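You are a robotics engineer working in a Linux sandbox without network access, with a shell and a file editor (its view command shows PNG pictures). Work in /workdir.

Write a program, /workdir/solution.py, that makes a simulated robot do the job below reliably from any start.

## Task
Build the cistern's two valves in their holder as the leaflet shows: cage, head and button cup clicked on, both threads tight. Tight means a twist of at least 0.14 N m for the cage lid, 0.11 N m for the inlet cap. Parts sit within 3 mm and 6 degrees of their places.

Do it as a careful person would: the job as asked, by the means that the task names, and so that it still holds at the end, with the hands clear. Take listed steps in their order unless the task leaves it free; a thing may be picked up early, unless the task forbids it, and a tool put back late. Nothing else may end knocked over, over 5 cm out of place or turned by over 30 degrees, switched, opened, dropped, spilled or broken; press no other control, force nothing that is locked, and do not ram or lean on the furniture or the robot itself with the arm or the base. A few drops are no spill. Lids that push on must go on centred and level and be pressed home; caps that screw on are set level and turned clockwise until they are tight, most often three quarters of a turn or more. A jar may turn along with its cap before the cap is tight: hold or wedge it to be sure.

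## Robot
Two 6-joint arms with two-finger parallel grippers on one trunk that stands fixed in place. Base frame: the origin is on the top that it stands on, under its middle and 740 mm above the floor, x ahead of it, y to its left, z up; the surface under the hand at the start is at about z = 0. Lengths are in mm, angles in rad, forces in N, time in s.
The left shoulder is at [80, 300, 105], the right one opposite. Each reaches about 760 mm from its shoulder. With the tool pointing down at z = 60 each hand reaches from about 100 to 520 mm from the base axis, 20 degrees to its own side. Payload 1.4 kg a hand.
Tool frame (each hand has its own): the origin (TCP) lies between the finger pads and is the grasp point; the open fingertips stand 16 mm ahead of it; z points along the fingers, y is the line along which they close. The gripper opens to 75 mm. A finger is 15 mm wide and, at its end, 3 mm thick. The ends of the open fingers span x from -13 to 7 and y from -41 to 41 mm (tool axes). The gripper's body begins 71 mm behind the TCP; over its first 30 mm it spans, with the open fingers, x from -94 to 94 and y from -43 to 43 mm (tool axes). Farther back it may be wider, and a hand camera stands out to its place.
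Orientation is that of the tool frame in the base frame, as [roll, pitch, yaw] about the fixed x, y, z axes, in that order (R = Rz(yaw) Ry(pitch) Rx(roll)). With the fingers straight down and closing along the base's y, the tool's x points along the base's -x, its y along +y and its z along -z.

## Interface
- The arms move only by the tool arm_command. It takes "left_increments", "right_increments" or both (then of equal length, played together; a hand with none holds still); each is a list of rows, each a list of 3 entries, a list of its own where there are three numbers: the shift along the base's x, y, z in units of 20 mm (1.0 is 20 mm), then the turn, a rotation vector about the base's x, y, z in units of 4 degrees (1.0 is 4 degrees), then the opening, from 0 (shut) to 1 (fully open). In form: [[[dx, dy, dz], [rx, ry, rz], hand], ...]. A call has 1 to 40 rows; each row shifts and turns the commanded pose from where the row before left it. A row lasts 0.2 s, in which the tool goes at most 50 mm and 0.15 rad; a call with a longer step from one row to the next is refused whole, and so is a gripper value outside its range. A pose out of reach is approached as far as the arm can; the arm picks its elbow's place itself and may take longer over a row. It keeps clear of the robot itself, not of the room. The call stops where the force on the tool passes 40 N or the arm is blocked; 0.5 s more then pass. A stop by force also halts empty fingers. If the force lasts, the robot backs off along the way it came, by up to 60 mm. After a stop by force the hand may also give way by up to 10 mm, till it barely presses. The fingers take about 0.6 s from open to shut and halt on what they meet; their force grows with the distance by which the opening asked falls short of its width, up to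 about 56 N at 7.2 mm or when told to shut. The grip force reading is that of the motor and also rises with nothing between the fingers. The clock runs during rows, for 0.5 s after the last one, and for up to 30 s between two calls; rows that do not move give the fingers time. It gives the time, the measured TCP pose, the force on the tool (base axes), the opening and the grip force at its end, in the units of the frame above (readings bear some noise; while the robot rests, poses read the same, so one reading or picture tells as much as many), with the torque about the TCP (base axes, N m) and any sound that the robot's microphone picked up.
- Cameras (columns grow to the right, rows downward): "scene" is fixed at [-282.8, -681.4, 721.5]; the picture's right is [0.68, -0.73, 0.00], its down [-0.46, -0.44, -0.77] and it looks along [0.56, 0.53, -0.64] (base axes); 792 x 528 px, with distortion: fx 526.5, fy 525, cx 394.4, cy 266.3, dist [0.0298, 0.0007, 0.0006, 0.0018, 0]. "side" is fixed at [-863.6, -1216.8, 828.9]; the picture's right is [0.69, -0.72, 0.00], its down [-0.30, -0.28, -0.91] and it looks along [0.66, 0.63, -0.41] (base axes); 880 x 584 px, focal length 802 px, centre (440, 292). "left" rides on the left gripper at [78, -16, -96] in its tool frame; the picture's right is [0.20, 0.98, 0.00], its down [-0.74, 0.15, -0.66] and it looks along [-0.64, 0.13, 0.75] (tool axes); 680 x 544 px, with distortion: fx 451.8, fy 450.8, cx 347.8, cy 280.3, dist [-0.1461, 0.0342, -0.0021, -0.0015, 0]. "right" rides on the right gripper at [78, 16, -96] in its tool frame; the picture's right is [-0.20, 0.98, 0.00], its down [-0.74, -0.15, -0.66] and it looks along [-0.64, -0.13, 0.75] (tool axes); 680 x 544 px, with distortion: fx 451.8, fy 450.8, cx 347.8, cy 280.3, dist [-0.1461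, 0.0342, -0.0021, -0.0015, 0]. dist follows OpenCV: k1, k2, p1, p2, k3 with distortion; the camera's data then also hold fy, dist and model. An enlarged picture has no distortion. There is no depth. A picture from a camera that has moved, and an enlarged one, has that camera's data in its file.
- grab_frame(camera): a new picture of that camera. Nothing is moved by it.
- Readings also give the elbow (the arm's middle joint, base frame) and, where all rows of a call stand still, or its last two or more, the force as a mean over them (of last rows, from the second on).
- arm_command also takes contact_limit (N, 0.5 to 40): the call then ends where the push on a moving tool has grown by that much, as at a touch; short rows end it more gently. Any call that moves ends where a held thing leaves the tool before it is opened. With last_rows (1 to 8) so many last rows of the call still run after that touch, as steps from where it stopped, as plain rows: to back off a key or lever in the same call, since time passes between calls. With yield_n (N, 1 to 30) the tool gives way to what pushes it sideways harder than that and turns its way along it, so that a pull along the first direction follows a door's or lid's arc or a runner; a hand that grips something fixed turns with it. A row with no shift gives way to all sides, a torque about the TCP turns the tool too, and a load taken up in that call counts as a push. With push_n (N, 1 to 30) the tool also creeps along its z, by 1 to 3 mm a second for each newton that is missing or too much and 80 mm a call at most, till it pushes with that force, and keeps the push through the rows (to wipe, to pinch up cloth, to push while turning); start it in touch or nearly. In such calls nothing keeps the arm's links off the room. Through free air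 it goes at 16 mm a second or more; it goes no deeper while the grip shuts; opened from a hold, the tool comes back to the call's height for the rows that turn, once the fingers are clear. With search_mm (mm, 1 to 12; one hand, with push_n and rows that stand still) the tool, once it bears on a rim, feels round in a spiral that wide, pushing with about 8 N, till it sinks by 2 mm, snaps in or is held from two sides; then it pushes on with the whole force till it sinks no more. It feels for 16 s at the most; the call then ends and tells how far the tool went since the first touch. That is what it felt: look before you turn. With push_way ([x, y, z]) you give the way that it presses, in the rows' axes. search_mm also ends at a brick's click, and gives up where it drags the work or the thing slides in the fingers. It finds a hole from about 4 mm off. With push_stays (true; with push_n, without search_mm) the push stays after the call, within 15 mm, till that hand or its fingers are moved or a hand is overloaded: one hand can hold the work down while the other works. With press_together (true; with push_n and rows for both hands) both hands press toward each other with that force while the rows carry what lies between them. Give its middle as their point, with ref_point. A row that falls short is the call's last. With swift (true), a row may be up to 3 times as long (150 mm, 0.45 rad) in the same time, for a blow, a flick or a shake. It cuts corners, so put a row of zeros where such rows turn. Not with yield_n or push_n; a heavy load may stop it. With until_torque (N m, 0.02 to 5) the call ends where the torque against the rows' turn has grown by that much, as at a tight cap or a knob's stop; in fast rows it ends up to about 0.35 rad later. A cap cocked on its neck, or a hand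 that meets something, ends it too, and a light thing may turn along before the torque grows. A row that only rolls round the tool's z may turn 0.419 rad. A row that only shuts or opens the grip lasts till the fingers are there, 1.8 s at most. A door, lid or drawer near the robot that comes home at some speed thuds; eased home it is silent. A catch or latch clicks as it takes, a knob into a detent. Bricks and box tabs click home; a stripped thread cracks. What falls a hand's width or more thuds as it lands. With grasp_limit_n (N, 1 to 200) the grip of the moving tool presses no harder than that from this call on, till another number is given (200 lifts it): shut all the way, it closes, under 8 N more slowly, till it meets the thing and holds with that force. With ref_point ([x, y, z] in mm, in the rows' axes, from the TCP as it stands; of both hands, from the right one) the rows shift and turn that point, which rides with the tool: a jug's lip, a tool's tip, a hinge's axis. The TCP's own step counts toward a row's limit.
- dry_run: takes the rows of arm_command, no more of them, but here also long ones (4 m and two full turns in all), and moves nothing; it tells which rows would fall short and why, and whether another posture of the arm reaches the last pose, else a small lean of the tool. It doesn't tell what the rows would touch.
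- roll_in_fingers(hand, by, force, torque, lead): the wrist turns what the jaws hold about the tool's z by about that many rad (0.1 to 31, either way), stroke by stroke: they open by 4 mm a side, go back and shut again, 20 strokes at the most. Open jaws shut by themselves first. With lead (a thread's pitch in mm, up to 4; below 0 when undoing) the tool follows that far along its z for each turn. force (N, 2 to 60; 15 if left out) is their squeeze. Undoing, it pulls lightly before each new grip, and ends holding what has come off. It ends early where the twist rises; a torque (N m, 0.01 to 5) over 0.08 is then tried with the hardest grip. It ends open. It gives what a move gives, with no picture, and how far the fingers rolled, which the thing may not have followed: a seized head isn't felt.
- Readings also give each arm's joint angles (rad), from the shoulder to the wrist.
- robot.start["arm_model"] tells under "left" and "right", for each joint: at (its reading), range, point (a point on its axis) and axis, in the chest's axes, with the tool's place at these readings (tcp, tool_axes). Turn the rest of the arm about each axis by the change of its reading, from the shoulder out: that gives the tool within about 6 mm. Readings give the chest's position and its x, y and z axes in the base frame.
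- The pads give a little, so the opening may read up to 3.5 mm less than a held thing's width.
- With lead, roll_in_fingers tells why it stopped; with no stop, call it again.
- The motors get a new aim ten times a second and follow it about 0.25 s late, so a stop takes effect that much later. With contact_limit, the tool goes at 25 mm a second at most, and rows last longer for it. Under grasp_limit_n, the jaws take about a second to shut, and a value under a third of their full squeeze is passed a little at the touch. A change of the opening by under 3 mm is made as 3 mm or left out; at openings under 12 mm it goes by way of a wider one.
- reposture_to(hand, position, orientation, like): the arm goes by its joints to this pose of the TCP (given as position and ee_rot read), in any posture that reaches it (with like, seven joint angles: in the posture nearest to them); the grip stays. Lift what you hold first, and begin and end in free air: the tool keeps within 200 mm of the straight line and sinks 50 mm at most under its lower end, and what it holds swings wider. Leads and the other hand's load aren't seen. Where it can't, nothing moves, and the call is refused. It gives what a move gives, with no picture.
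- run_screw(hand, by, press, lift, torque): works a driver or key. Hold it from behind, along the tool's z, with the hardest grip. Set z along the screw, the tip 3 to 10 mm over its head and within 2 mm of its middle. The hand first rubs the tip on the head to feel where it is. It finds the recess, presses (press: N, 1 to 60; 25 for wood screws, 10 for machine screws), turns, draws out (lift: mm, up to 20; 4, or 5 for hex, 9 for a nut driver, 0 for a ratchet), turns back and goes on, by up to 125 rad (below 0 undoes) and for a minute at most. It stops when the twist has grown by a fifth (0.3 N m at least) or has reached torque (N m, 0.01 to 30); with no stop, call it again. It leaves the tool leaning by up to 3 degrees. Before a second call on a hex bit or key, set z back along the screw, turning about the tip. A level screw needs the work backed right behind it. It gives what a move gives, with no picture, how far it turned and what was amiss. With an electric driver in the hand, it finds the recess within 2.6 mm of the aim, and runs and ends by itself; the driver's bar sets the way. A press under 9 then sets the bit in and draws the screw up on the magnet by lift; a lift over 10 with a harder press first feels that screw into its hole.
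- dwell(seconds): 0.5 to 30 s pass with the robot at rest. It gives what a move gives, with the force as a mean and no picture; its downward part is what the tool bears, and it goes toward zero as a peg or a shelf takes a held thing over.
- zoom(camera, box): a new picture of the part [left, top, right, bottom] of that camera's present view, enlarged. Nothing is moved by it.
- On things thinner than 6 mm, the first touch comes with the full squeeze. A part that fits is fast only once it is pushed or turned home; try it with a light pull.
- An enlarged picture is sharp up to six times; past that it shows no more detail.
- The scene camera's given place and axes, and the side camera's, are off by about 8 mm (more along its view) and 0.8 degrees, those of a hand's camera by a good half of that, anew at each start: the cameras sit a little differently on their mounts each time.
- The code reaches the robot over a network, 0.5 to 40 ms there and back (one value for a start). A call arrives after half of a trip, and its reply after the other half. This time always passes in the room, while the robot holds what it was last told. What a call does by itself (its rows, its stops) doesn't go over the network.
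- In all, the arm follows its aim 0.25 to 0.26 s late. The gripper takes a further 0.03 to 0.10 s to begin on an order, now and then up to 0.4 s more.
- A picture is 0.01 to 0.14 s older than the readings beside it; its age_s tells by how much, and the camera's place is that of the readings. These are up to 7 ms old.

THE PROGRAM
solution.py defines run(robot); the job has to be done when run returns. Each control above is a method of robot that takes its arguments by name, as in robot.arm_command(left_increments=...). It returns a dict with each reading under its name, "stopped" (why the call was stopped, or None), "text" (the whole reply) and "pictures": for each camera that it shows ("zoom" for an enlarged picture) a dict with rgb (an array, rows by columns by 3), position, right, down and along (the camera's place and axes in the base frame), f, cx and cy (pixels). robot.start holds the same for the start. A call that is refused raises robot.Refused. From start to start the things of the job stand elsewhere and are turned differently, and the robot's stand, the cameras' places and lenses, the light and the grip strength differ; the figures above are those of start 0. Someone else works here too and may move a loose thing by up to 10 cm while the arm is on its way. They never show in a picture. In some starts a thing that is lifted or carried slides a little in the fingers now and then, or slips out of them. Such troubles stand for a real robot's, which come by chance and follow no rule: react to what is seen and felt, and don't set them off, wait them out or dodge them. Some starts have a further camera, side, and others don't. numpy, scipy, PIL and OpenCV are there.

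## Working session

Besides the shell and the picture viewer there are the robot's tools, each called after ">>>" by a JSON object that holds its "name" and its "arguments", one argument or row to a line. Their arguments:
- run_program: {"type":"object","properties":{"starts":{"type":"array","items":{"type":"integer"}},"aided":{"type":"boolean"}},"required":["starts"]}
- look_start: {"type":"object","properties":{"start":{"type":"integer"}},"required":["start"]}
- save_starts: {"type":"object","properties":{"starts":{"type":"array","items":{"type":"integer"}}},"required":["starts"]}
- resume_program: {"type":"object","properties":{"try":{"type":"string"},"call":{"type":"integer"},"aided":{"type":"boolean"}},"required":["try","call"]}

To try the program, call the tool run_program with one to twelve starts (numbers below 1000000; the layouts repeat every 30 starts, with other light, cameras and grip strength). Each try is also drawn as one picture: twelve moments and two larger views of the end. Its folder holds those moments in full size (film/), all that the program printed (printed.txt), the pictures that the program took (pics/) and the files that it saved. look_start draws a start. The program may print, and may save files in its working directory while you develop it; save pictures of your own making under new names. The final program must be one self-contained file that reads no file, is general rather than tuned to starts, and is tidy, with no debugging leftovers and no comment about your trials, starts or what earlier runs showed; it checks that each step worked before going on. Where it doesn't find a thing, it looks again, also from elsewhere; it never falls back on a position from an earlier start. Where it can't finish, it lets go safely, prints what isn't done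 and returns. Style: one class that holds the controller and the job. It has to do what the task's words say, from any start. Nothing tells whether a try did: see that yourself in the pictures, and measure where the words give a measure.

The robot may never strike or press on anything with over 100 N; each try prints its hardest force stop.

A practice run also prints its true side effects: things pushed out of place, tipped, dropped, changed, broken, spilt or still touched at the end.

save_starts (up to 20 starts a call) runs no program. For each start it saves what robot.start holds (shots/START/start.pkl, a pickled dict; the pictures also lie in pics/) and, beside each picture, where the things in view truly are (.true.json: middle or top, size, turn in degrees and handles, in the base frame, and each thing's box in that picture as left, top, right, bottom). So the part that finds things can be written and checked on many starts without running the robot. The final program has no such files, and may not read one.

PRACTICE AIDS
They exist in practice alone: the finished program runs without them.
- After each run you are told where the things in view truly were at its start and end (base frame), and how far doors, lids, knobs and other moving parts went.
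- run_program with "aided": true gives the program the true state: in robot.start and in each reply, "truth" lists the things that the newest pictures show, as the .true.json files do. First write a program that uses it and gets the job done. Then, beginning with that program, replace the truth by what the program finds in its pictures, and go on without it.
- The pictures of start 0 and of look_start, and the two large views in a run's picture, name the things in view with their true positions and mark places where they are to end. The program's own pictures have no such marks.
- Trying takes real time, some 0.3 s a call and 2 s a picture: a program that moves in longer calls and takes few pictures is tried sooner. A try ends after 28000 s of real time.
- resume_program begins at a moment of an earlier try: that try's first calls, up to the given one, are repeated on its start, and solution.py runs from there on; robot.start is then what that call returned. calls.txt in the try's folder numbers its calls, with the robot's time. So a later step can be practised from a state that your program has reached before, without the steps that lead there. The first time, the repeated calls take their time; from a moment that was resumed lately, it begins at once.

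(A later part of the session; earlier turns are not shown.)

```bash
cd /workdir; cat src/1_base.py
```

```text
"""Builds the cistern's inlet valve and flush valve in their holder.

The hand cameras fit shape models to everything on the table. The same sightings calibrate the arms, whose
readings are a few degrees off. Each part is then picked up, measured in the fingers, set on its place and
checked, in the leaflet's order. Lengths are in mm, angles in rad and poses are 4 x 4 matrices.
"""
from functools import lru_cache
from types import SimpleNamespace
from typing import NamedTuple

import cv2
import numpy as np
from scipy import sparse
from scipy.sparse.linalg import spsolve
from scipy.spatial.transform import Rotation

cv2.setNumThreads(1)

# ---------------------------------------------------------------- the robot

HANDS = ('left', 'right')
ARM_BASE = {'left': (60, 300, 0), 'right': (60, -300, 0)}
UPPER_ARM, FOREARM, ELBOW_BEND, WRIST, HAND_LENGTH, TCP_OFFSET = 264, 252.24, .2402, 74, 166.3, 44
JOINT_MIN = np.array([-2.58, -1.535, .3, -1.535, -1.535, -2.059])
JOINT_MAX = np.array([2.58, 2.059, 3.054, 1.535, 1.535, 2.059])
# Expected size of an arm's errors: joint offsets, tilt and shift of its base and of its tool, sag of 4 joints.
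ARM_ERRORS = np.array([.025] * 6 + [.02, .02, 5, 5, 5] + [.006, .006, 2, 2, 2] + [.001, .001, .006, .006])
PLAY = np.array([.003] * 3 + [.6] * 3)      # what remains of the tool's pose error once these are known
STIFFNESS = np.array([80, 80, 80, 10, 10, 10])   # of the joints, N m / rad
FRICTION = np.array([.002, .003, .0035, .003, .003, .0035])     # how far a moving joint trails its aim
FULL_OPENING = 75
# Cross sections of a finger: z, front x, back x, and the inner and outer y beyond half the opening.
FINGER = np.array([[14.35, 4.94, -5.77, 0, 2.92], [.85, 4.98, -18.2, .04, 5.25], [-13.4, 5.33, -31, .9, 7.7],
                   [-50.5, 5.13, -66.8, 3.55, 23.45], [-57.3, 3.8, -95, 3.24, 24.45]])
BODY_ROW = 470                              # below this row a hand camera sees its own gripper

# ---------------------------------------------------------------- the things

# Round parts: colour and half cross section (radius, height), standing the way they are built in.
PARTS = {
    'large gasket': ('black', [(20.6, 0), (28, 0), (28, 9.4), (26.8, 10.6), (20.6, 10.6)]),
    'small gasket': ('black', [(12.1, 0), (19.9, 0), (19.9, 8.5), (18.7, 9.7), (12.1, 9.7)]),
    'inlet riser': ('grey', [(0, 22), (11.7, 22), (11.7, 32), (20, 32), (20, 37.8), (13.3, 37.8), (13.3, 87.2),
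                             (10.5, 87.2), (10.5, 189.8), (8.4, 192), (0, 192)]),
    'valve seat': ('white', [(0, 22), (19.7, 22), (19.7, 32.8), (28, 32.8), (28, 39.7), (23.3, 39.7), (23.3, 49.3),
                             (21.9, 50.7), (5.1, 50.7), (5.1, 151), (3.4, 152.9), (0, 152.9)]),
    'height ring': ('red', [(11, 0), (16.8, 0), (16.8, 13.9), (11.9, 13.9), (11, 12.6)]),
    'flush seal': ('red', [(5.4, 0), (20.9, 0), (20.9, 3.4), (9.3, 3.4), (9.3, 15.7), (6.1, 15.7), (5.4, 15)]),
    'lift tube': ('grey', [(5.3, 0), (17, 0), (17, 3.3), (10.9, 3.3), (10.9, 84.3), (9.7, 85.7), (6.1, 85.7),
                           (5.3, 85.1)]),
    'inlet float': ('blue', [(11.3, 0), (25.5, 0), (27, 1.5), (27, 45), (24.6, 47.7), (13, 47.7), (11.3, 45.9)]),
    'flush float': ('yellow', [(11.6, 0), (20.5, 0), (21.5, 1), (21.5, 34), (20.2, 35.7), (12.9, 35.7), (11.6, 34.1)]),
    'inlet head': ('white', [(0, 0), (16, 0), (16, 19.6), (21.1, 19.6), (21.1, 25.7), (18, 25.7), (18, 36.7),
                             (17.2, 37.7), (14.8, 37.7), (14.8, 23.7), (0, 23.7)]),
    'valve cage': ('white', [(25.6, 0), (28, 0), (28, 105.9), (23.6, 105.9), (23.6, 119.8), (21, 119.8), (21, 104),
                             (25.6, 104)]),
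    'inlet diaphragm': ('orange', [(0, 0), (13.2, 0), (13.2, 3.8), (5.9, 3.8), (5.9, 25), (4.8, 26.1), (0, 26.1)]),
    'inlet cap': ('grey', [(0, 0), (22.4, 0), (22.4, 15.1), (11.2, 15.1), (11.2, 28), (10, 29.7), (0, 29.7)]),
    'cage lid': ('blue', [(8.9, 0), (28.1, 0), (28.1, 15.4), (12.9, 15.4), (12.9, 26.4), (11.8, 27.7), (8.9, 27.7)]),
    'button cup': ('chrome', [(0, 0), (17, 0), (17, 13.4), (24.7, 13.4), (24.7, 26.7), (22.8, 26.7), (21.6, 25.4),
                              (21.6, 14.8), (0, 14.8)]),
    'full flush ring': ('chrome', [(9.5, 0), (20.2, 0), (20.9, .7), (20.9, 20), (19.7, 21.6), (10.6, 21.6),
                                   (9.5, 20.3)]),
    'half flush stud': ('green', [(0, 0), (7.8, 0), (8.7, .9), (8.7, 29.2), (7.8, 30.4), (0, 30.4)]),
}
PEGS = {'inlet riser': 7.8, 'valve seat': 12.9}     # half side of the square peg under the part
PEG_LENGTH = 22
SOFT = ('flush seal',)                              # squashed by the fingers
GASKETS = ('large gasket', 'small gasket')          # soft rings, taken by their wall
HOLDER_TOP = 39.6
FLUSH, INLET = 68, -68                              # the sockets along the holder, whose x axis points to the leaflet
BLOCKS = {'flush block': (14, 218), 'inlet block': (8.5, -213)}     # half side of the socket, y beside the holder
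LEAFLET_WIDTH, LEAFLET_HEIGHT, LEAFLET_LEAN = 425, 305, .54


class Step(NamedTuple):
    on: str             # what the part goes on
    seat: float         # the height of its foot there, once it is home
    entry: float        # the height at which the two first meet
    joint: str
    holds: tuple        # the heights at which the fingers may take it
    force: float        # their squeeze
    y: float = 0


# The leaflet's steps in their order.
STEPS = {
    'large gasket': Step('holder', HOLDER_TOP, 42.5, 'laid', (7.8,), 10, FLUSH),
    'small gasket': Step('holder', HOLDER_TOP, 42.5, 'laid', (7.5,), 10, INLET),
    'inlet riser': Step('holder', 17.6, 49.6, 'peg', (70, 100, 120, 140, 160), 40, INLET),
    'valve seat': Step('holder', 17.6, 50, 'peg', (100, 85, 115, 70, 130), 40, FLUSH),
    'height ring': Step('inlet riser', 87.2, 192, 'slid', (8,), 20),
    'flush seal': Step('valve seat', 50.7, 152.9, 'slid', (11,), 5),
    'lift tube': Step('valve seat', 66.4, 152.9, 'slid', (45, 60, 72), 25),
    'inlet float': Step('inlet riser', 101.1, 192, 'slid', (28, 38), 20),
    'flush float': Step('lift tube', 3.3, 86.5, 'slid', (20, 28), 20),
    'inlet head': Step('inlet riser', 172, 192, 'click', (32.7, 21), 45),
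    'valve cage': Step('valve seat', 39.7, 152.9, 'click', (75, 90, 60), 45),
    'inlet diaphragm': Step('inlet head', 23.7, 37.7, 'laid', (21,), 12),
    'inlet cap': Step('inlet head', 25.7, 49.8, 'thread', (8, 22.2), 20),
    'cage lid': Step('valve cage', 105.9, 119.8, 'thread', (8, 22.4), 20),
    'button cup': Step('cage lid', 15.4, 27.7, 'click', (19,), 45),
    'full flush ring': Step('button cup', 14.8, 26.7, 'laid', (19, 11), 20),
    'half flush stud': Step('full flush ring', 0, 21.6, 'laid', (28, 16), 15),
}

# Hues as log(red / green) and log(blue / green), both taken relative to the table.
HUES = {'table': (0, 0), 'plain': (.28, -.01), 'wood': (.52, -.36), 'red': (1.28, -.01), 'orange': (.84, -.86),
        'yellow': (.46, -1.28), 'green': (-.5, -.5), 'blue': (-.35, .47)}
TABLE_HUE = (-.29, -.04, 4.7)
BRIGHTNESS = {'black': (-9, -.3), 'grey': (-1.05, .7), 'white': (-.6, 9), 'chrome': (-9, 9)}
FOUND, TRACKED = .6, .5                     # the quality that a fit needs for a new thing and for a known one
# How far a thing may be from the pose that it is noted at: turns and shifts about x, y and z.
STANDING = (.003, .003, 10, 100, 100, .2)
LOOSE = (.2, .2, 10, 100, 100, 10)
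BUILT_IN = (.02, .02, .1, 2, 2, 3)
SETTLED = (.008, .008, .03, .8, .8, .5)
IN_HAND = (.012, .05, .08, 2, .5, 2)        # y along the fingers' closing line, z along the part

# ---------------------------------------------------------------- poses


def shift(x, y=None, z=None):
    """Translation by (x, y, z), or by an array of such vectors."""
    p = np.asarray(x, float) if y is None else np.stack(np.broadcast_arrays(x, y, z), -1)
    pose = np.tile(np.eye(4), p.shape[:-1] + (1, 1))
    pose[..., :3, 3] = p
    return pose


def turn(axis, angle):
    """Rotation about 'x', 'y' or 'z' by an angle or an array of angles."""
    i, j = {'x': (1, 2), 'y': (2, 0), 'z': (0, 1)}[axis]
    pose = np.tile(np.eye(4), np.shape(angle) + (1, 1))
    pose[..., i, i] = pose[..., j, j] = np.cos(angle)
    pose[..., j, i] = np.sin(angle)
    pose[..., i, j] = -pose[..., j, i]
    return pose


def twist(e):
    """Pose from a rotation vector and a shift."""
    e = np.asarray(e, float)
    pose = shift(e[..., 3:])
    pose[..., :3, :3] = Rotation.from_rotvec(e[..., :3].reshape(-1, 3)).as_matrix().reshape(e.shape[:-1] + (3, 3))
    return pose


def change(a, b):
    """Turn and shift, in base axes, that take pose a to pose b."""
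    spin = b[..., :3, :3] @ np.swapaxes(a[..., :3, :3], -1, -2)
    spin = Rotation.from_matrix(spin.reshape(-1, 3, 3)).as_rotvec().reshape(spin.shape[:-1])
    return np.concatenate([spin, b[..., :3, 3] - a[..., :3, 3]], -1)


def changed(pose, e):
    """The pose after a turn about its own origin and a shift, both in base axes."""
    out = twist(e) @ pose
    out[..., :3, 3] = pose[..., :3, 3] + np.asarray(e)[..., 3:]
    return out


def unspun(pose, like):
    """The pose turned about its own z axis to be as like the other as it can."""
    d = inverse(like) @ pose
    return pose @ turn('z', np.arctan2(d[..., 0, 1] - d[..., 1, 0], d[..., 0, 0] + d[..., 1, 1]))


def inverse(pose):
    return np.linalg.inv(pose)


def apply(pose, points):
    points = np.asarray(points, float)
    if points.ndim == 1:
        return pose[..., :3, :3] @ points + pose[..., :3, 3]
    return points @ np.swapaxes(pose[..., :3, :3], -1, -2) + pose[..., None, :3, 3]


def adjoint(pose):
    """Carries a small twist from the frame 'pose' into the frame that 'pose' is given in."""
    out = np.zeros(pose.shape[:-2] + (6, 6))
    out[..., :3, :3] = out[..., 3:, 3:] = pose[..., :3, :3]
    out[..., 3:, :3] = np.cross(pose[..., :3, 3:], pose[..., :3, :3], axis=-2)
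    return out


def norm(v):
    return np.linalg.norm(v, axis=-1)


def unit(v):
    return v / (norm(v)[..., None] + 1e-12)


def wrap(angle, period=2 * np.pi):
    return (angle + period / 2) % period - period / 2


def leaning(azimuth, tilt):
    """Tool pointing down, its fingers leaning by tilt towards the azimuth (camera on the low side)."""
    return turn('z', azimuth) @ turn('y', np.pi - np.asarray(tilt))


# ---------------------------------------------------------------- arm kinematics

def other_hand(hand):
    return HANDS[1 - HANDS.index(hand)]


def links(hand, q):
    """Frames at the shoulder, elbow, two wrist joints and the tool for joint angles q."""
    q = np.moveaxis(q, -1, 0)
    shoulder = shift(ARM_BASE[hand]) @ turn('z', q[0]) @ shift(20, 0, 105) @ turn('y', q[1])
    elbow = shoulder @ shift(0, 0, UPPER_ARM) @ turn('y', q[2] - ELBOW_BEND)
    pitch = elbow @ shift(0, 0, FOREARM) @ turn('y', q[3] + ELBOW_BEND)
    yaw = pitch @ shift(0, 0, WRIST) @ turn('x', q[4])
    return shoulder, elbow, pitch, yaw, yaw @ turn('z', q[5]) @ shift(TCP_OFFSET, 0, HAND_LENGTH)


def forward(hand, q):
    return links(hand, q)[-1]


def joints(hand, pose):
    """Joint angles for tool poses; poses out of reach give a straight elbow, which is out of range."""
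    x, y, z = np.moveaxis(apply(pose, (-TCP_OFFSET, 0, -HAND_LENGTH)) - ARM_BASE[hand], -1, 0)
    base = np.arctan2(y, x)
    m = turn('z', -base) @ pose
    pitch = np.arctan2(m[..., 0, 2], m[..., 2, 2]) % (2 * np.pi)
    out, up = np.hypot(x, y) - 20 - WRIST * np.sin(pitch), z - 105 - WRIST * np.cos(pitch)
    bend = np.arccos(np.clip((out ** 2 + up ** 2 - UPPER_ARM ** 2 - FOREARM ** 2) / (2 * UPPER_ARM * FOREARM), -1, 1))
    lift = np.arctan2(out, up) - np.arctan2(FOREARM * np.sin(bend), UPPER_ARM + FOREARM * np.cos(bend))
    return np.stack([base, lift, bend + ELBOW_BEND, pitch - lift - bend - ELBOW_BEND,
                     -np.arcsin(np.clip(m[..., 1, 2], -1, 1)), np.arctan2(m[..., 1, 0], m[..., 1, 1])], -1)


def joint_margin(q):
    return np.minimum(q - JOINT_MIN, JOINT_MAX - q).min(-1)


def joint_errors(q, errors):
    """How far the joints truly are from their readings: an offset, and sag under the weight they carry."""
    upper, fore, pitch = q[..., 1], q[..., 1] + q[..., 2] - ELBOW_BEND, q[..., 1:4].sum(-1)
    wrist = np.sin(pitch) * (.9 + .57 * np.cos(q[..., 4]))
    elbow = wrist + 4.85 * np.sin(fore)
    zero = 0 * wrist
    load = np.stack([zero, elbow + 8.25 * np.sin(upper), elbow, wrist, .57 * np.cos(pitch) * np.sin(q[..., 4]), zero], -1)
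    return errors[..., :6] + load * errors[..., [16, 16, 17, 18, 19, 19]]


def mount_errors(hand, errors):
    """Where the arm's base and its tool truly are, relative to where they should be."""
    def pose(e):
        return twist(np.insert(e, 2, 0, axis=-1))
    return shift(ARM_BASE[hand]) @ pose(errors[..., 6:11]) @ inverse(shift(ARM_BASE[hand])), pose(errors[..., 11:16])


def true_links(hand, q, errors):
    base, tool = mount_errors(hand, errors)
    *frames, last = links(hand, q + joint_errors(q, errors))
    return [base @ frame for frame in (*frames, last @ tool)]


def true_pose(hand, q, errors):
    return true_links(hand, q, errors)[-1]


def bend(hand, q, force, point=(0, 0, 0)):
    """How far the joints' aims must pass q for that point of the tool to press with the force."""
    nudged = forward(hand, q[..., None, :] + 1e-3 * np.eye(6))
    return (apply(nudged, point) - apply(forward(hand, q), point)[..., None, :]) @ force / STIFFNESS


def true_joints(hand, pose, errors):
    """The joint readings at which the tool truly is at the pose."""
    base, tool = mount_errors(hand, errors)
    q = joints(hand, inverse(base) @ pose @ inverse(tool))
    return q - joint_errors(q - errors[:6], errors)
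```

```bash
cd /workdir; cat src/2_shapes.py
```

```text
# ---------------------------------------------------------------- shape models

def circle(radius, z, y=0):
    angle = np.linspace(0, 2 * np.pi, int(radius * 4) + 8, endpoint=False)
    c, s = np.cos(angle), np.sin(angle)
    return np.c_[radius * c, radius * s + y, z + 0 * c, -s, c, 0 * c]


def line(a, b, trim=0):
    a, b = np.array(a, float), np.array(b, float)
    way = unit(b - a)
    along = np.arange(trim + .75, norm(b - a) - trim, 1.5)[:, None]
    return np.c_[a + way * along, way + 0 * along]


def rectangle(half_x, half_y, z, y=0, trim=1):
    corners = np.array([(half_x, half_y, 0), (-half_x, half_y, 0), (-half_x, -half_y, 0), (half_x, -half_y, 0)])
    return [line(a + (0, y, z), b + (0, y, z), trim) for a, b in zip(corners, np.roll(corners, 1, 0))]


@lru_cache(None)
def shape(name):
    """A thing as tubes (z0, z1, inner and outer radius), boxes (middle, half size) and edges (point, tangent)."""
    tubes, boxes, edges, walls = [], [], [], []
    if name in PARTS:
        colour, profile = PARTS[name]
        sides = list(zip(profile, profile[1:] + profile[:1]))
        levels = sorted({z for _, z in profile})
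        for z0, z1 in zip(levels, levels[1:]):
            radii = sorted(np.interp(z, *zip(*sorted([a[::-1], b[::-1]]))) for a, b in sides
                           if min(a[1], b[1]) <= z0 and max(a[1], b[1]) >= z1 for z in (z0, z1))
            tubes.append((z0, z1, radii[1], radii[-2]))
        edges = [circle(r, z) for r, z in profile if r]
        walls = [(a[0], z) for a, b in sides if a[0] == b[0] > 0 for z in np.arange(a[1] + .75, b[1], 1.5)]
        if name in PEGS:
            half = PEGS[name]
            boxes = [(0, 0, PEG_LENGTH / 2, half, half, PEG_LENGTH / 2)]
            edges += rectangle(half, half, 0)
            edges += [line((x, y, 0), (x, y, PEG_LENGTH)) for x in (-half, half) for y in (-half, half)]
        height, radius = levels[-1], max(r for r, _ in profile)
    elif name == 'holder':
        colour, height, radius = 'wood', HOLDER_TOP, 150
        boxes = [(0, 2.8, height / 2, 55, 135, height / 2)]
        edges = rectangle(55, 135, height, 2.8, 7) + rectangle(55, 135, 0, 2.8, 7)
        for y, half, ring in ((FLUSH, 14, 29.3), (INLET, 8.5, 21.3)):
            edges += rectangle(half, half, height, y) + [circle(r, height + 2.9, y) for r in (ring, ring + 2.5)]
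    elif name in BLOCKS:
        colour, height, radius = 'wood', 26, 50
        boxes = [(0, 0, 13, 35, 35, 13)]
        edges = rectangle(35, 35, 26, 0, 5) + rectangle(35, 35, 0, 0, 5) + rectangle(*[BLOCKS[name][0]] * 2, 26)
    else:
        colour, height, radius = 'white', LEAFLET_HEIGHT, LEAFLET_WIDTH / 2
        boxes = [(5, 0, height / 2, 5, radius, height / 2)]
        edges = [line((0, -radius, z), (0, radius, z)) for z in (0, height)]
    period = 0 if name in PARTS and name not in PEGS else 2 * np.pi if name == 'holder' else np.pi / 2
    return SimpleNamespace(colour=colour, height=height, radius=radius, period=period, edges=np.vstack(edges),
                           tubes=np.reshape(tubes, (-1, 4)), boxes=np.reshape(boxes, (-1, 6)),
                           walls=np.reshape(walls, (-1, 2)), middle=np.array([0, 0, height / 2]))


def blocks_rays(name, start, end, shrink):
    """Which of the segments from start to end (in the thing's frame) pass through it."""
    model = shape(name)
    start, way = start[:, None], (end - start)[:, None] + 1e-9
    hit = np.zeros(len(start), bool)
    if len(model.tubes):
        z0, z1, inner, outer = model.tubes.T
        a, b = (z0 - start[..., 2]) / way[..., 2], (z1 - start[..., 2]) / way[..., 2]
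        enter, leave = np.maximum(np.minimum(a, b), 0), np.minimum(np.maximum(a, b), 1)
        ww, sw, ss = ((u[..., :2] * v[..., :2]).sum(-1) for u, v in ((way, way), (start, way), (start, start)))
        near, first, last = (ss + t * (2 * sw + t * ww) for t in (np.clip(-sw / ww, enter, leave), enter, leave))
        hit |= ((enter < leave) & (near < (outer - shrink) ** 2)
                & (np.maximum(first, last) > (inner + shrink * (inner > 0)) ** 2)).any(1)
    if len(model.boxes):
        middle, half = (model.boxes[:, :3] - start) / way, (model.boxes[:, 3:] - shrink) / abs(way)
        hit |= (np.maximum((middle - half).max(-1), 0) < np.minimum((middle + half).min(-1), 1)).any(1)
    return hit


def outline(name, eye, every=1):
    """Visible edge points seen from the eye, their normals across the view, and which of them are on the
    silhouette (there the normal points outward)."""
    model = shape(name)
    edges = [model.edges[::every]]
    radius, z = model.walls[::every].T
    seen = radius < np.hypot(eye[0], eye[1])
    for side in (-1, 1):
        angle = np.arctan2(eye[1], eye[0]) + side * np.arccos(radius[seen] / np.hypot(eye[0], eye[1]))
        edges.append(np.c_[radius[seen] * np.cos(angle), radius[seen] * np.sin(angle), z[seen],
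                           np.tile([0, 0, 1], (seen.sum(), 1))])
    edges = np.vstack(edges)
    sight = unit(eye - edges[:, :3])
    seen = ~blocks_rays(name, edges[:, :3] + .8 * sight, eye, .3)
    points, normals, sight = edges[seen, :3], unit(np.cross(edges[seen, 3:], sight[seen])), sight[seen]
    beside = points + np.reshape([-.5, .5, -1.8, 1.8], (4, 1, 1)) * normals
    solid = blocks_rays(name, np.vstack(beside - 400 * sight), np.vstack(beside + 400 * sight), 0).reshape(4, -1)
    rim = solid[0] != solid[1]
    keep = rim | solid.all(0)               # a crease right beside the silhouette cannot be told from it
    return points[keep], np.where(solid[1][:, None], -normals, normals)[keep], rim[keep]


@lru_cache(None)
def template(name, azimuth, polar):
    """Points just inside and just outside a thing's silhouette, for a direction of view given in degrees."""
    model = shape(name)
    sight = apply(turn('z', np.radians(azimuth)) @ turn('y', np.radians(polar)), (0, 0, 1))
    points, normals, rim = outline(name, model.middle + (350 + model.radius) * sight)
    inside = points[~rim] if model.colour != 'wood' else points[rim] * (.5, .5, 1)
    gap = 5 if model.colour == 'wood' else 2.2
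    inside, outside = np.vstack([points[rim] - gap * normals[rim], inside[::3]]), points[rim] + gap * normals[rim]
    if model.colour == 'chrome':            # its sides mirror the table
        inside = inside[inside[:, 2] > model.height - 5]
    return np.array([p[np.linspace(0, len(p) - 1, 32).astype(int)] for p in (inside, outside)]).reshape(-1, 3)


@lru_cache(None)
def rests(name):
    """A thing's poses at rest on a level face, its middle over the origin."""
    model = shape(name)
    poses = {'upright': np.eye(4)}
    if name in PARTS:
        rim = np.array([p for p in PARTS[name][1] + [(PEGS.get(name, 0), 0)] if p[0]], float)
        weight = (model.tubes[:, 1] - model.tubes[:, 0]) * (model.tubes[:, 3] ** 2 - model.tubes[:, 2] ** 2)
        centre = np.average(model.tubes[:, :2].mean(1), weights=weight)
        tilts = np.radians(np.arange(55, 126))
        drop = (rim[:, :1] * np.sin(tilts) - (rim[:, 1:] - centre) * np.cos(tilts)).max(0)
        lows = [i for i in range(1, len(tilts) - 1) if drop[i - 1] > drop[i] <= drop[i + 1]]
        for label, tilt in [('upside down', np.pi)] * (name not in PEGS) + [('lying', tilts[i]) for i in
                                                                              sorted(lows, key=lambda i: drop[i])[:1]]:
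            pose = turn('y', tilt) @ shift(-model.middle)
            poses[label] = shift(0, 0, -apply(pose, np.c_[rim[:, 0], 0 * rim[:, 0], rim[:, 1]])[:, 2].min()) @ pose
    return poses


# ---------------------------------------------------------------- pictures

@lru_cache(None)
def hue_tables():
    """For each hue, how well every pair of log ratios matches it; shine pales a colour, shade deepens it."""
    grid = np.stack(np.meshgrid(*[np.arange(-128, 128) / 64] * 2, indexing='ij'), -1)
    plain, match = np.array(HUES['plain']), {}
    for name, hue in HUES.items():
        way = hue - plain + 1e-6
        low, high = {'table': (.8, 1.6), 'wood': (.65, 1.5)}.get(name, (.55, 1.6))
        along = np.clip((grid - plain) @ way / (way @ way), low, high)
        match[name] = 1 / (.03 + norm(grid - plain - along[..., None] * way)) ** 4
    return {name: (m / sum(match.values())).astype(np.float32) for name, m in match.items()}


def make_view(picture, table):
    """A picture freed of distortion, with its pixels' hues relative to the table's."""
    rgb, f, centre = picture['rgb'], picture['f'], np.array([picture['cx'], picture['cy']]) - .5
    if 'dist' in picture:
        lens = np.array([[f, 0, centre[0]], [0, picture['fy'], centre[1]], [0, 0, 1]])
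        ideal = np.array([[f, 0, centre[0]], [0, f, centre[1]], [0, 0, 1]])
        maps = cv2.initUndistortRectifyMap(lens, np.array(picture['dist']), None, ideal, rgb.shape[1::-1], cv2.CV_32FC1)
        rgb = cv2.remap(rgb, *maps, cv2.INTER_CUBIC, borderMode=cv2.BORDER_REPLICATE)
    image = cv2.GaussianBlur(rgb.astype(np.float32), (0, 0), .8)
    tone = cv2.transform(np.log(image + 6), np.float32([[1, -1, 0], [0, -1, 1], [1 / 3] * 3]))
    sample = tone[::6, ::6].reshape(-1, 3)
    for reach in (.15, .08):
        alike = sample[(norm(sample[:, :2] - table[:2]) < reach) & (abs(sample[:, 2] - table[2]) < .8)]
        if len(alike) > 600:
            table = np.median(alike, 0)
    tone -= np.float32(table)
    tone[..., 0] += .11 * np.minimum(tone[..., 2], 0) ** 2 - .03 * np.minimum(tone[..., 2], 0)   # shade takes the table's tint
    cell = np.clip(tone[..., :2] * 64 + 128.5, 0, 255).astype(np.uint16)
    u, _, v = np.linalg.svd(np.c_[picture['right'], picture['down'], picture['along']])
    pose = shift(picture['position'])
    pose[:3, :3] = u @ v
    return SimpleNamespace(image=image, f=f, centre=centre, pose=pose, table=table, colours={},
                           hue=cell[..., 0] * 256 + cell[..., 1], light=tone[..., 2].copy(),
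                           fingers=np.zeros(rgb.shape[:2], bool), tool=None, arm=np.zeros((0, 4)))


def colour_map(view, colour):
    """For each pixel, how surely it has that colour."""
    if colour not in view.colours:
        match = hue_tables()['plain' if colour in BRIGHTNESS else colour].ravel()[view.hue]
        if colour in BRIGHTNESS:
            low, high = BRIGHTNESS[colour]
            match *= np.clip((view.light - low) / .2 + .5, .35, 1) * np.clip((high - view.light) / .2 + .5, 0, 1)
        view.colours[colour] = match
    return view.colours[colour]


def project(view, points):
    """Pixels of points given in the camera's frame."""
    return points[..., :2] / np.maximum(points[..., 2:], 1) * view.f + view.centre


def pixels_at(image, uv, outside):
    x, y = np.moveaxis((uv + .5).astype(np.int32), -1, 0)
    rows, columns = image.shape
    within = (x > 2) & (y > 2) & (x < columns - 3) & (y < rows - 3)
    return np.where(within, image[y * within, x * within], outside)


def find_edges(view, uv, across, reach, colour=None, rim=None):
    """Distance along 'across' from each pixel to the likeliest edge within reach, and that edge's strength.
    On a silhouette, edges with the colour inside and not outside are preferred."""
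    steps = np.arange(-reach - 1.5, reach + 1.6, .5)
    spots = (uv[:, None] + across[:, None] * steps[:, None]).astype(np.float32)
    along = (across[:, None, ::-1] * (1.5, -1.5)).astype(np.float32)
    strip = sum(cv2.remap(view.image, spots + k * along, None, cv2.INTER_LINEAR, borderMode=cv2.BORDER_REPLICATE)
                for k in (-1, 0, 1)) / 3
    slope, steps = norm(strip[:, 4:] - strip[:, :-4]) / 2, steps[3:-3]
    peak = (slope[:, 1:-1] >= slope[:, :-2]) & (slope[:, 1:-1] > slope[:, 2:])
    score = np.sqrt(slope[:, 1:-1]) * peak * np.exp(-(steps / reach) ** 2)
    if colour is not None:
        inner, outer = (pixels_at(colour_map(view, colour), spots[:, 3:-3] + k * across[:, None], .5) for k in (-2, 2))
        score *= np.where(rim[:, None], (.2 + inner) * (1.3 - outer), 1)
    best, rows = score.argmax(1), np.arange(len(uv))
    a, b, c = (slope[rows, best + k] for k in range(3))
    found = score.max(1) > 0
    return (steps[best] + .25 * (a - c) / np.minimum(a - 2 * b + c, -1e-6)) * found, b * found


def edge_slopes(view, points, normals):
    """For edge points in the camera's frame: their pixels, the picture's direction across each edge, and how many
    pixels it moves that way for each mm that the point moves."""
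    uv = project(view, points)
    normals = unit(normals - unit(points) * (normals * unit(points)).sum(1)[:, None])
    across = unit(normals[:, :2])
    return uv, across, np.c_[across, -(across * points[:, :2]).sum(1) / points[:, 2]] * view.f / points[:, 2:]


def finger_corners(opening):
    return np.array([[[(front, side * (opening / 2 + inner), z), (front, side * (opening / 2 + outer), z),
                       (back, side * (opening / 2 + outer), z), (back, side * (opening / 2 + inner), z)]
                      for z, front, back, inner, outer in FINGER] for side in (-1, 1)])


def finger_mask(view, tool, opening):
    """The pixels that the fingers cover; 'tool' is the tool's pose in the camera's frame."""
    mask = np.zeros(view.hue.shape, np.uint8)
    for finger in project(view, apply(tool, finger_corners(opening))):
        for a, b in zip(finger, finger[1:]):
            cv2.fillConvexPoly(mask, np.int32(cv2.convexHull(np.float32(np.r_[a, b])) * 16), 1, shift=4)
    return mask


def fit_fingers(view, tool, opening):
    """Corrects the tool's pose in the camera's frame from the fingers' silhouettes; also gives their match."""
    edges = np.vstack([line(a, b) for finger in finger_corners(opening)
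                       for a, b in [*zip(finger[:-1].reshape(-1, 3), finger[1:].reshape(-1, 3)),
                                    *zip(finger[0], np.roll(finger[0], 1, 0))]])
    dark = colour_map(view, 'chrome')

    def silhouette(pose):
        points = apply(pose, edges[:, :3])
        uv, across, slope = edge_slopes(view, points, np.cross(edges[:, 3:] @ pose[:3, :3].T, points))
        mask = finger_mask(view, pose, opening)
        out = pixels_at(mask, uv - 2 * across, 1) - pixels_at(mask, uv + 2 * across, 1).astype(float)
        keep = (out != 0) & (uv[:, 1] < BODY_ROW)
        return points[keep], uv[keep], (across * out[:, None])[keep], (slope * out[:, None])[keep]

    def refine(pose):
        for reach in (12, 9, 6, 4, 3, 2, 2):
            points, uv, across, slope = silhouette(pose)
            offset, strength = find_edges(view, uv, across, reach)
            weight = np.minimum(strength / 10, 1) / (1 + (offset / (.3 * reach)) ** 2)
            jacobian, prior = np.c_[np.cross(points, slope), slope], np.array([3e5] * 3 + [1.] * 3)
            away = change(np.eye(4), pose @ inverse(tool))
            pose = twist(np.linalg.solve(jacobian.T * weight @ jacobian + np.diag(prior),
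                                         jacobian.T * weight @ offset - prior * away)) @ pose
        return pose, np.mean((abs(offset) < .7) & (strength > 3))

    def align(pose):
        points, uv, across, _ = (a[::3] for a in silhouette(pose))
        moves = np.mgrid[-12:12.1:.6, -12:12.1:.6].reshape(2, -1).T
        moved = uv + moves[:, None] * view.f / points[:, 2:]
        score = (pixels_at(dark, moved - 4 * across, 0) - pixels_at(dark, moved + 4 * across, 0)).mean(1)
        return shift(*moves[score.argmax()], 0) @ pose

    return max((refine(align(shift(0, 0, z) @ tool)) for z in range(-20, 21, 4)), key=lambda fit: fit[1])


def behind_spheres(eyes, points, spheres):
    """For each eye and point: is one of the spheres (middle, radius) between them?"""
    sight, middles = points - eyes[..., None, :], spheres[:, :3] - eyes[..., None, :]
    along = unit(sight) @ np.swapaxes(middles, -1, -2)
    return ((along > 0) & (along < norm(sight)[..., None])
            & (norm(middles)[..., None, :] ** 2 - along ** 2 < (spheres[:, 3] + 1.5) ** 2)).any(-1)


def hidden(view, points, others):
    """Which points (base frame) lie outside the picture, or behind the fingers, the other arm or other things."""
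    uv = project(view, apply(inverse(view.pose), points))
    fingers = pixels_at(view.fingers.view(np.uint8), uv, 2)
    out = (fingers == 2) | (fingers == 1) & (apply(inverse(view.tool), points)[:, 0] < FINGER[0, 1] + 1)
    eye = view.pose[:3, 3]
    start = points + 1.5 * unit(eye - points)
    for other in others:
        back = inverse(other.pose)
        out |= blocks_rays(other.name, apply(back, start), apply(back, eye), -.3)
    return out | behind_spheres(eye, points, view.arm)


def in_line(view, name, pose, things):
    """The things that may stand between the camera and that thing."""
    def cone(n, p):
        way = apply(p, shape(n).middle) - view.pose[:3, 3]
        size = np.hypot(shape(n).radius, shape(n).height / 2)
        return unit(way), np.arcsin(min(1, size / norm(way))), norm(way), size
    way, spread, far, size = cone(name, pose)
    cones = [(thing, *cone(thing.name, thing.pose)) for thing in things if thing.name != name]
    return [t for t, w, s, f, z in cones if np.arccos(min(1, w @ way)) < spread + s and f - z < far + size]


def fit_shape(view, name, pose, frame, sigma, others, slack=2.5, squash=np.eye(4)):
    """Fits a thing's edges to the picture, from a pose that is right to within the slack. The thing may leave that
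    pose by about sigma: turns and shifts along the axes of 'frame'. Gives the pose, how well it matches and what the
    picture alone tells about it, or None where too little of it shows."""
    model, camera, prior, e = shape(name), inverse(view.pose) @ squash, pose, np.zeros(6)
    others = in_line(view, name, pose, others)
    pixel = norm(apply(camera @ pose, model.middle)) / view.f
    stiffness, colour = 1 / np.square(sigma), model.colour if model.colour != 'chrome' else None
    for i, r in enumerate(r for r in (25, 18, 13, 9, 6, 4, 3, 2, 2) if r <= max(9, 1.2 * slack / pixel)):
        if i % 2 == 0:
            points, normals, rim = outline(name, apply(inverse(pose), view.pose[:3, 3]), int(2.5 * pixel + .5) or 1)
            seen = ~hidden(view, apply(pose, points), others)
            share = seen.mean() if len(seen) else 0
            points, normals, rim = points[seen], normals[seen], rim[seen]
            if rim.sum() < 12:
                return None
        relative = camera @ pose
        uv, across, slope = edge_slopes(view, apply(relative, points), normals @ relative[:3, :3].T)
        offset, strength = find_edges(view, uv, across, r, colour, rim)
        weight = np.minimum(strength / 10, 1) ** 2 / (1 + (offset / (.45 * r)) ** 2) ** 2
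        weight *= np.where(rim | (r < 4.5) | (colour is None), 1, .2)
        slope = slope @ relative[:3, :3]
        jacobian = np.c_[np.cross(points, slope), slope]
        information, pull = jacobian.T * weight @ jacobian, jacobian.T * weight @ offset
        carry, measured = adjoint(inverse(pose) @ frame), pose
        e = e + np.linalg.solve(carry.T @ information @ carry / r + np.diag(stiffness), carry.T @ pull / r - stiffness * e)
        pose = frame @ twist(e) @ inverse(frame) @ prior
    sharp = np.minimum(strength / 4, 1) * np.exp(-(offset / max(1.3, .45 / pixel)) ** 2)
    inner, outer = (pixels_at(colour_map(view, model.colour), uv + k * across / pixel, .5) for k in (-1.5, 1.5))
    filled = inner[points[:, 2] > model.height - 3] if model.colour == 'chrome' else inner[rim]
    around = pixels_at(colour_map(view, 'table'), uv + 3 * across / pixel, .5)
    return SimpleNamespace(name=name, pose=pose, share=share, strain=norm(e / sigma), uv=uv, free=around[rim].mean(),
                           rim=sharp[rim].mean(), creases=sharp[~rim].sum() / max(1, (~rim).sum()),
                           filled=filled.sum() / max(1, len(filled)), spilled=outer[rim].mean(),
                           relative=inverse(view.pose) @ measured, information=information, pull=pull)


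def rank_poses(view, name, poses, match):
    """How well each pose's silhouette covers the matching pixels; unknown pixels are NaN in 'match'."""
    model, eye = shape(name), view.pose[:3, 3]
    sight = unit(((eye - apply(poses, model.middle))[:, None] @ poses[:, :3, :3])[:, 0])
    azimuth, polar = np.arctan2(sight[:, 1], sight[:, 0]), np.arccos(sight[:, 2])
    if name in PARTS:
        poses, azimuth = poses @ turn('z', azimuth), 0 * azimuth
    keys, index = np.unique(np.rint(np.degrees(azimuth) / 30 % 12) * 100 + np.degrees(polar) // 8, return_inverse=True)
    templates = np.float32([template(name, key // 100 * 30, key % 100 * 8 + 4) for key in keys])
    relative, scores = np.float32(inverse(view.pose) @ poses), []
    for i in range(0, len(poses), 2000):
        batch = relative[i:i + 2000]
        points = templates[index[i:i + 2000]] @ np.swapaxes(batch[:, :3, :3], 1, 2) + batch[:, None, :3, 3]
        values = pixels_at(match, project(view, points), np.nan).reshape(len(batch), 2, -1)
        known = (values == values).sum(2)
        mean = np.nansum(values, 2) / (known + 3)
        scores.append((mean[:, 0] - mean[:, 1]) * (known.min(1) >= 13))
    return np.concatenate(scores)
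```

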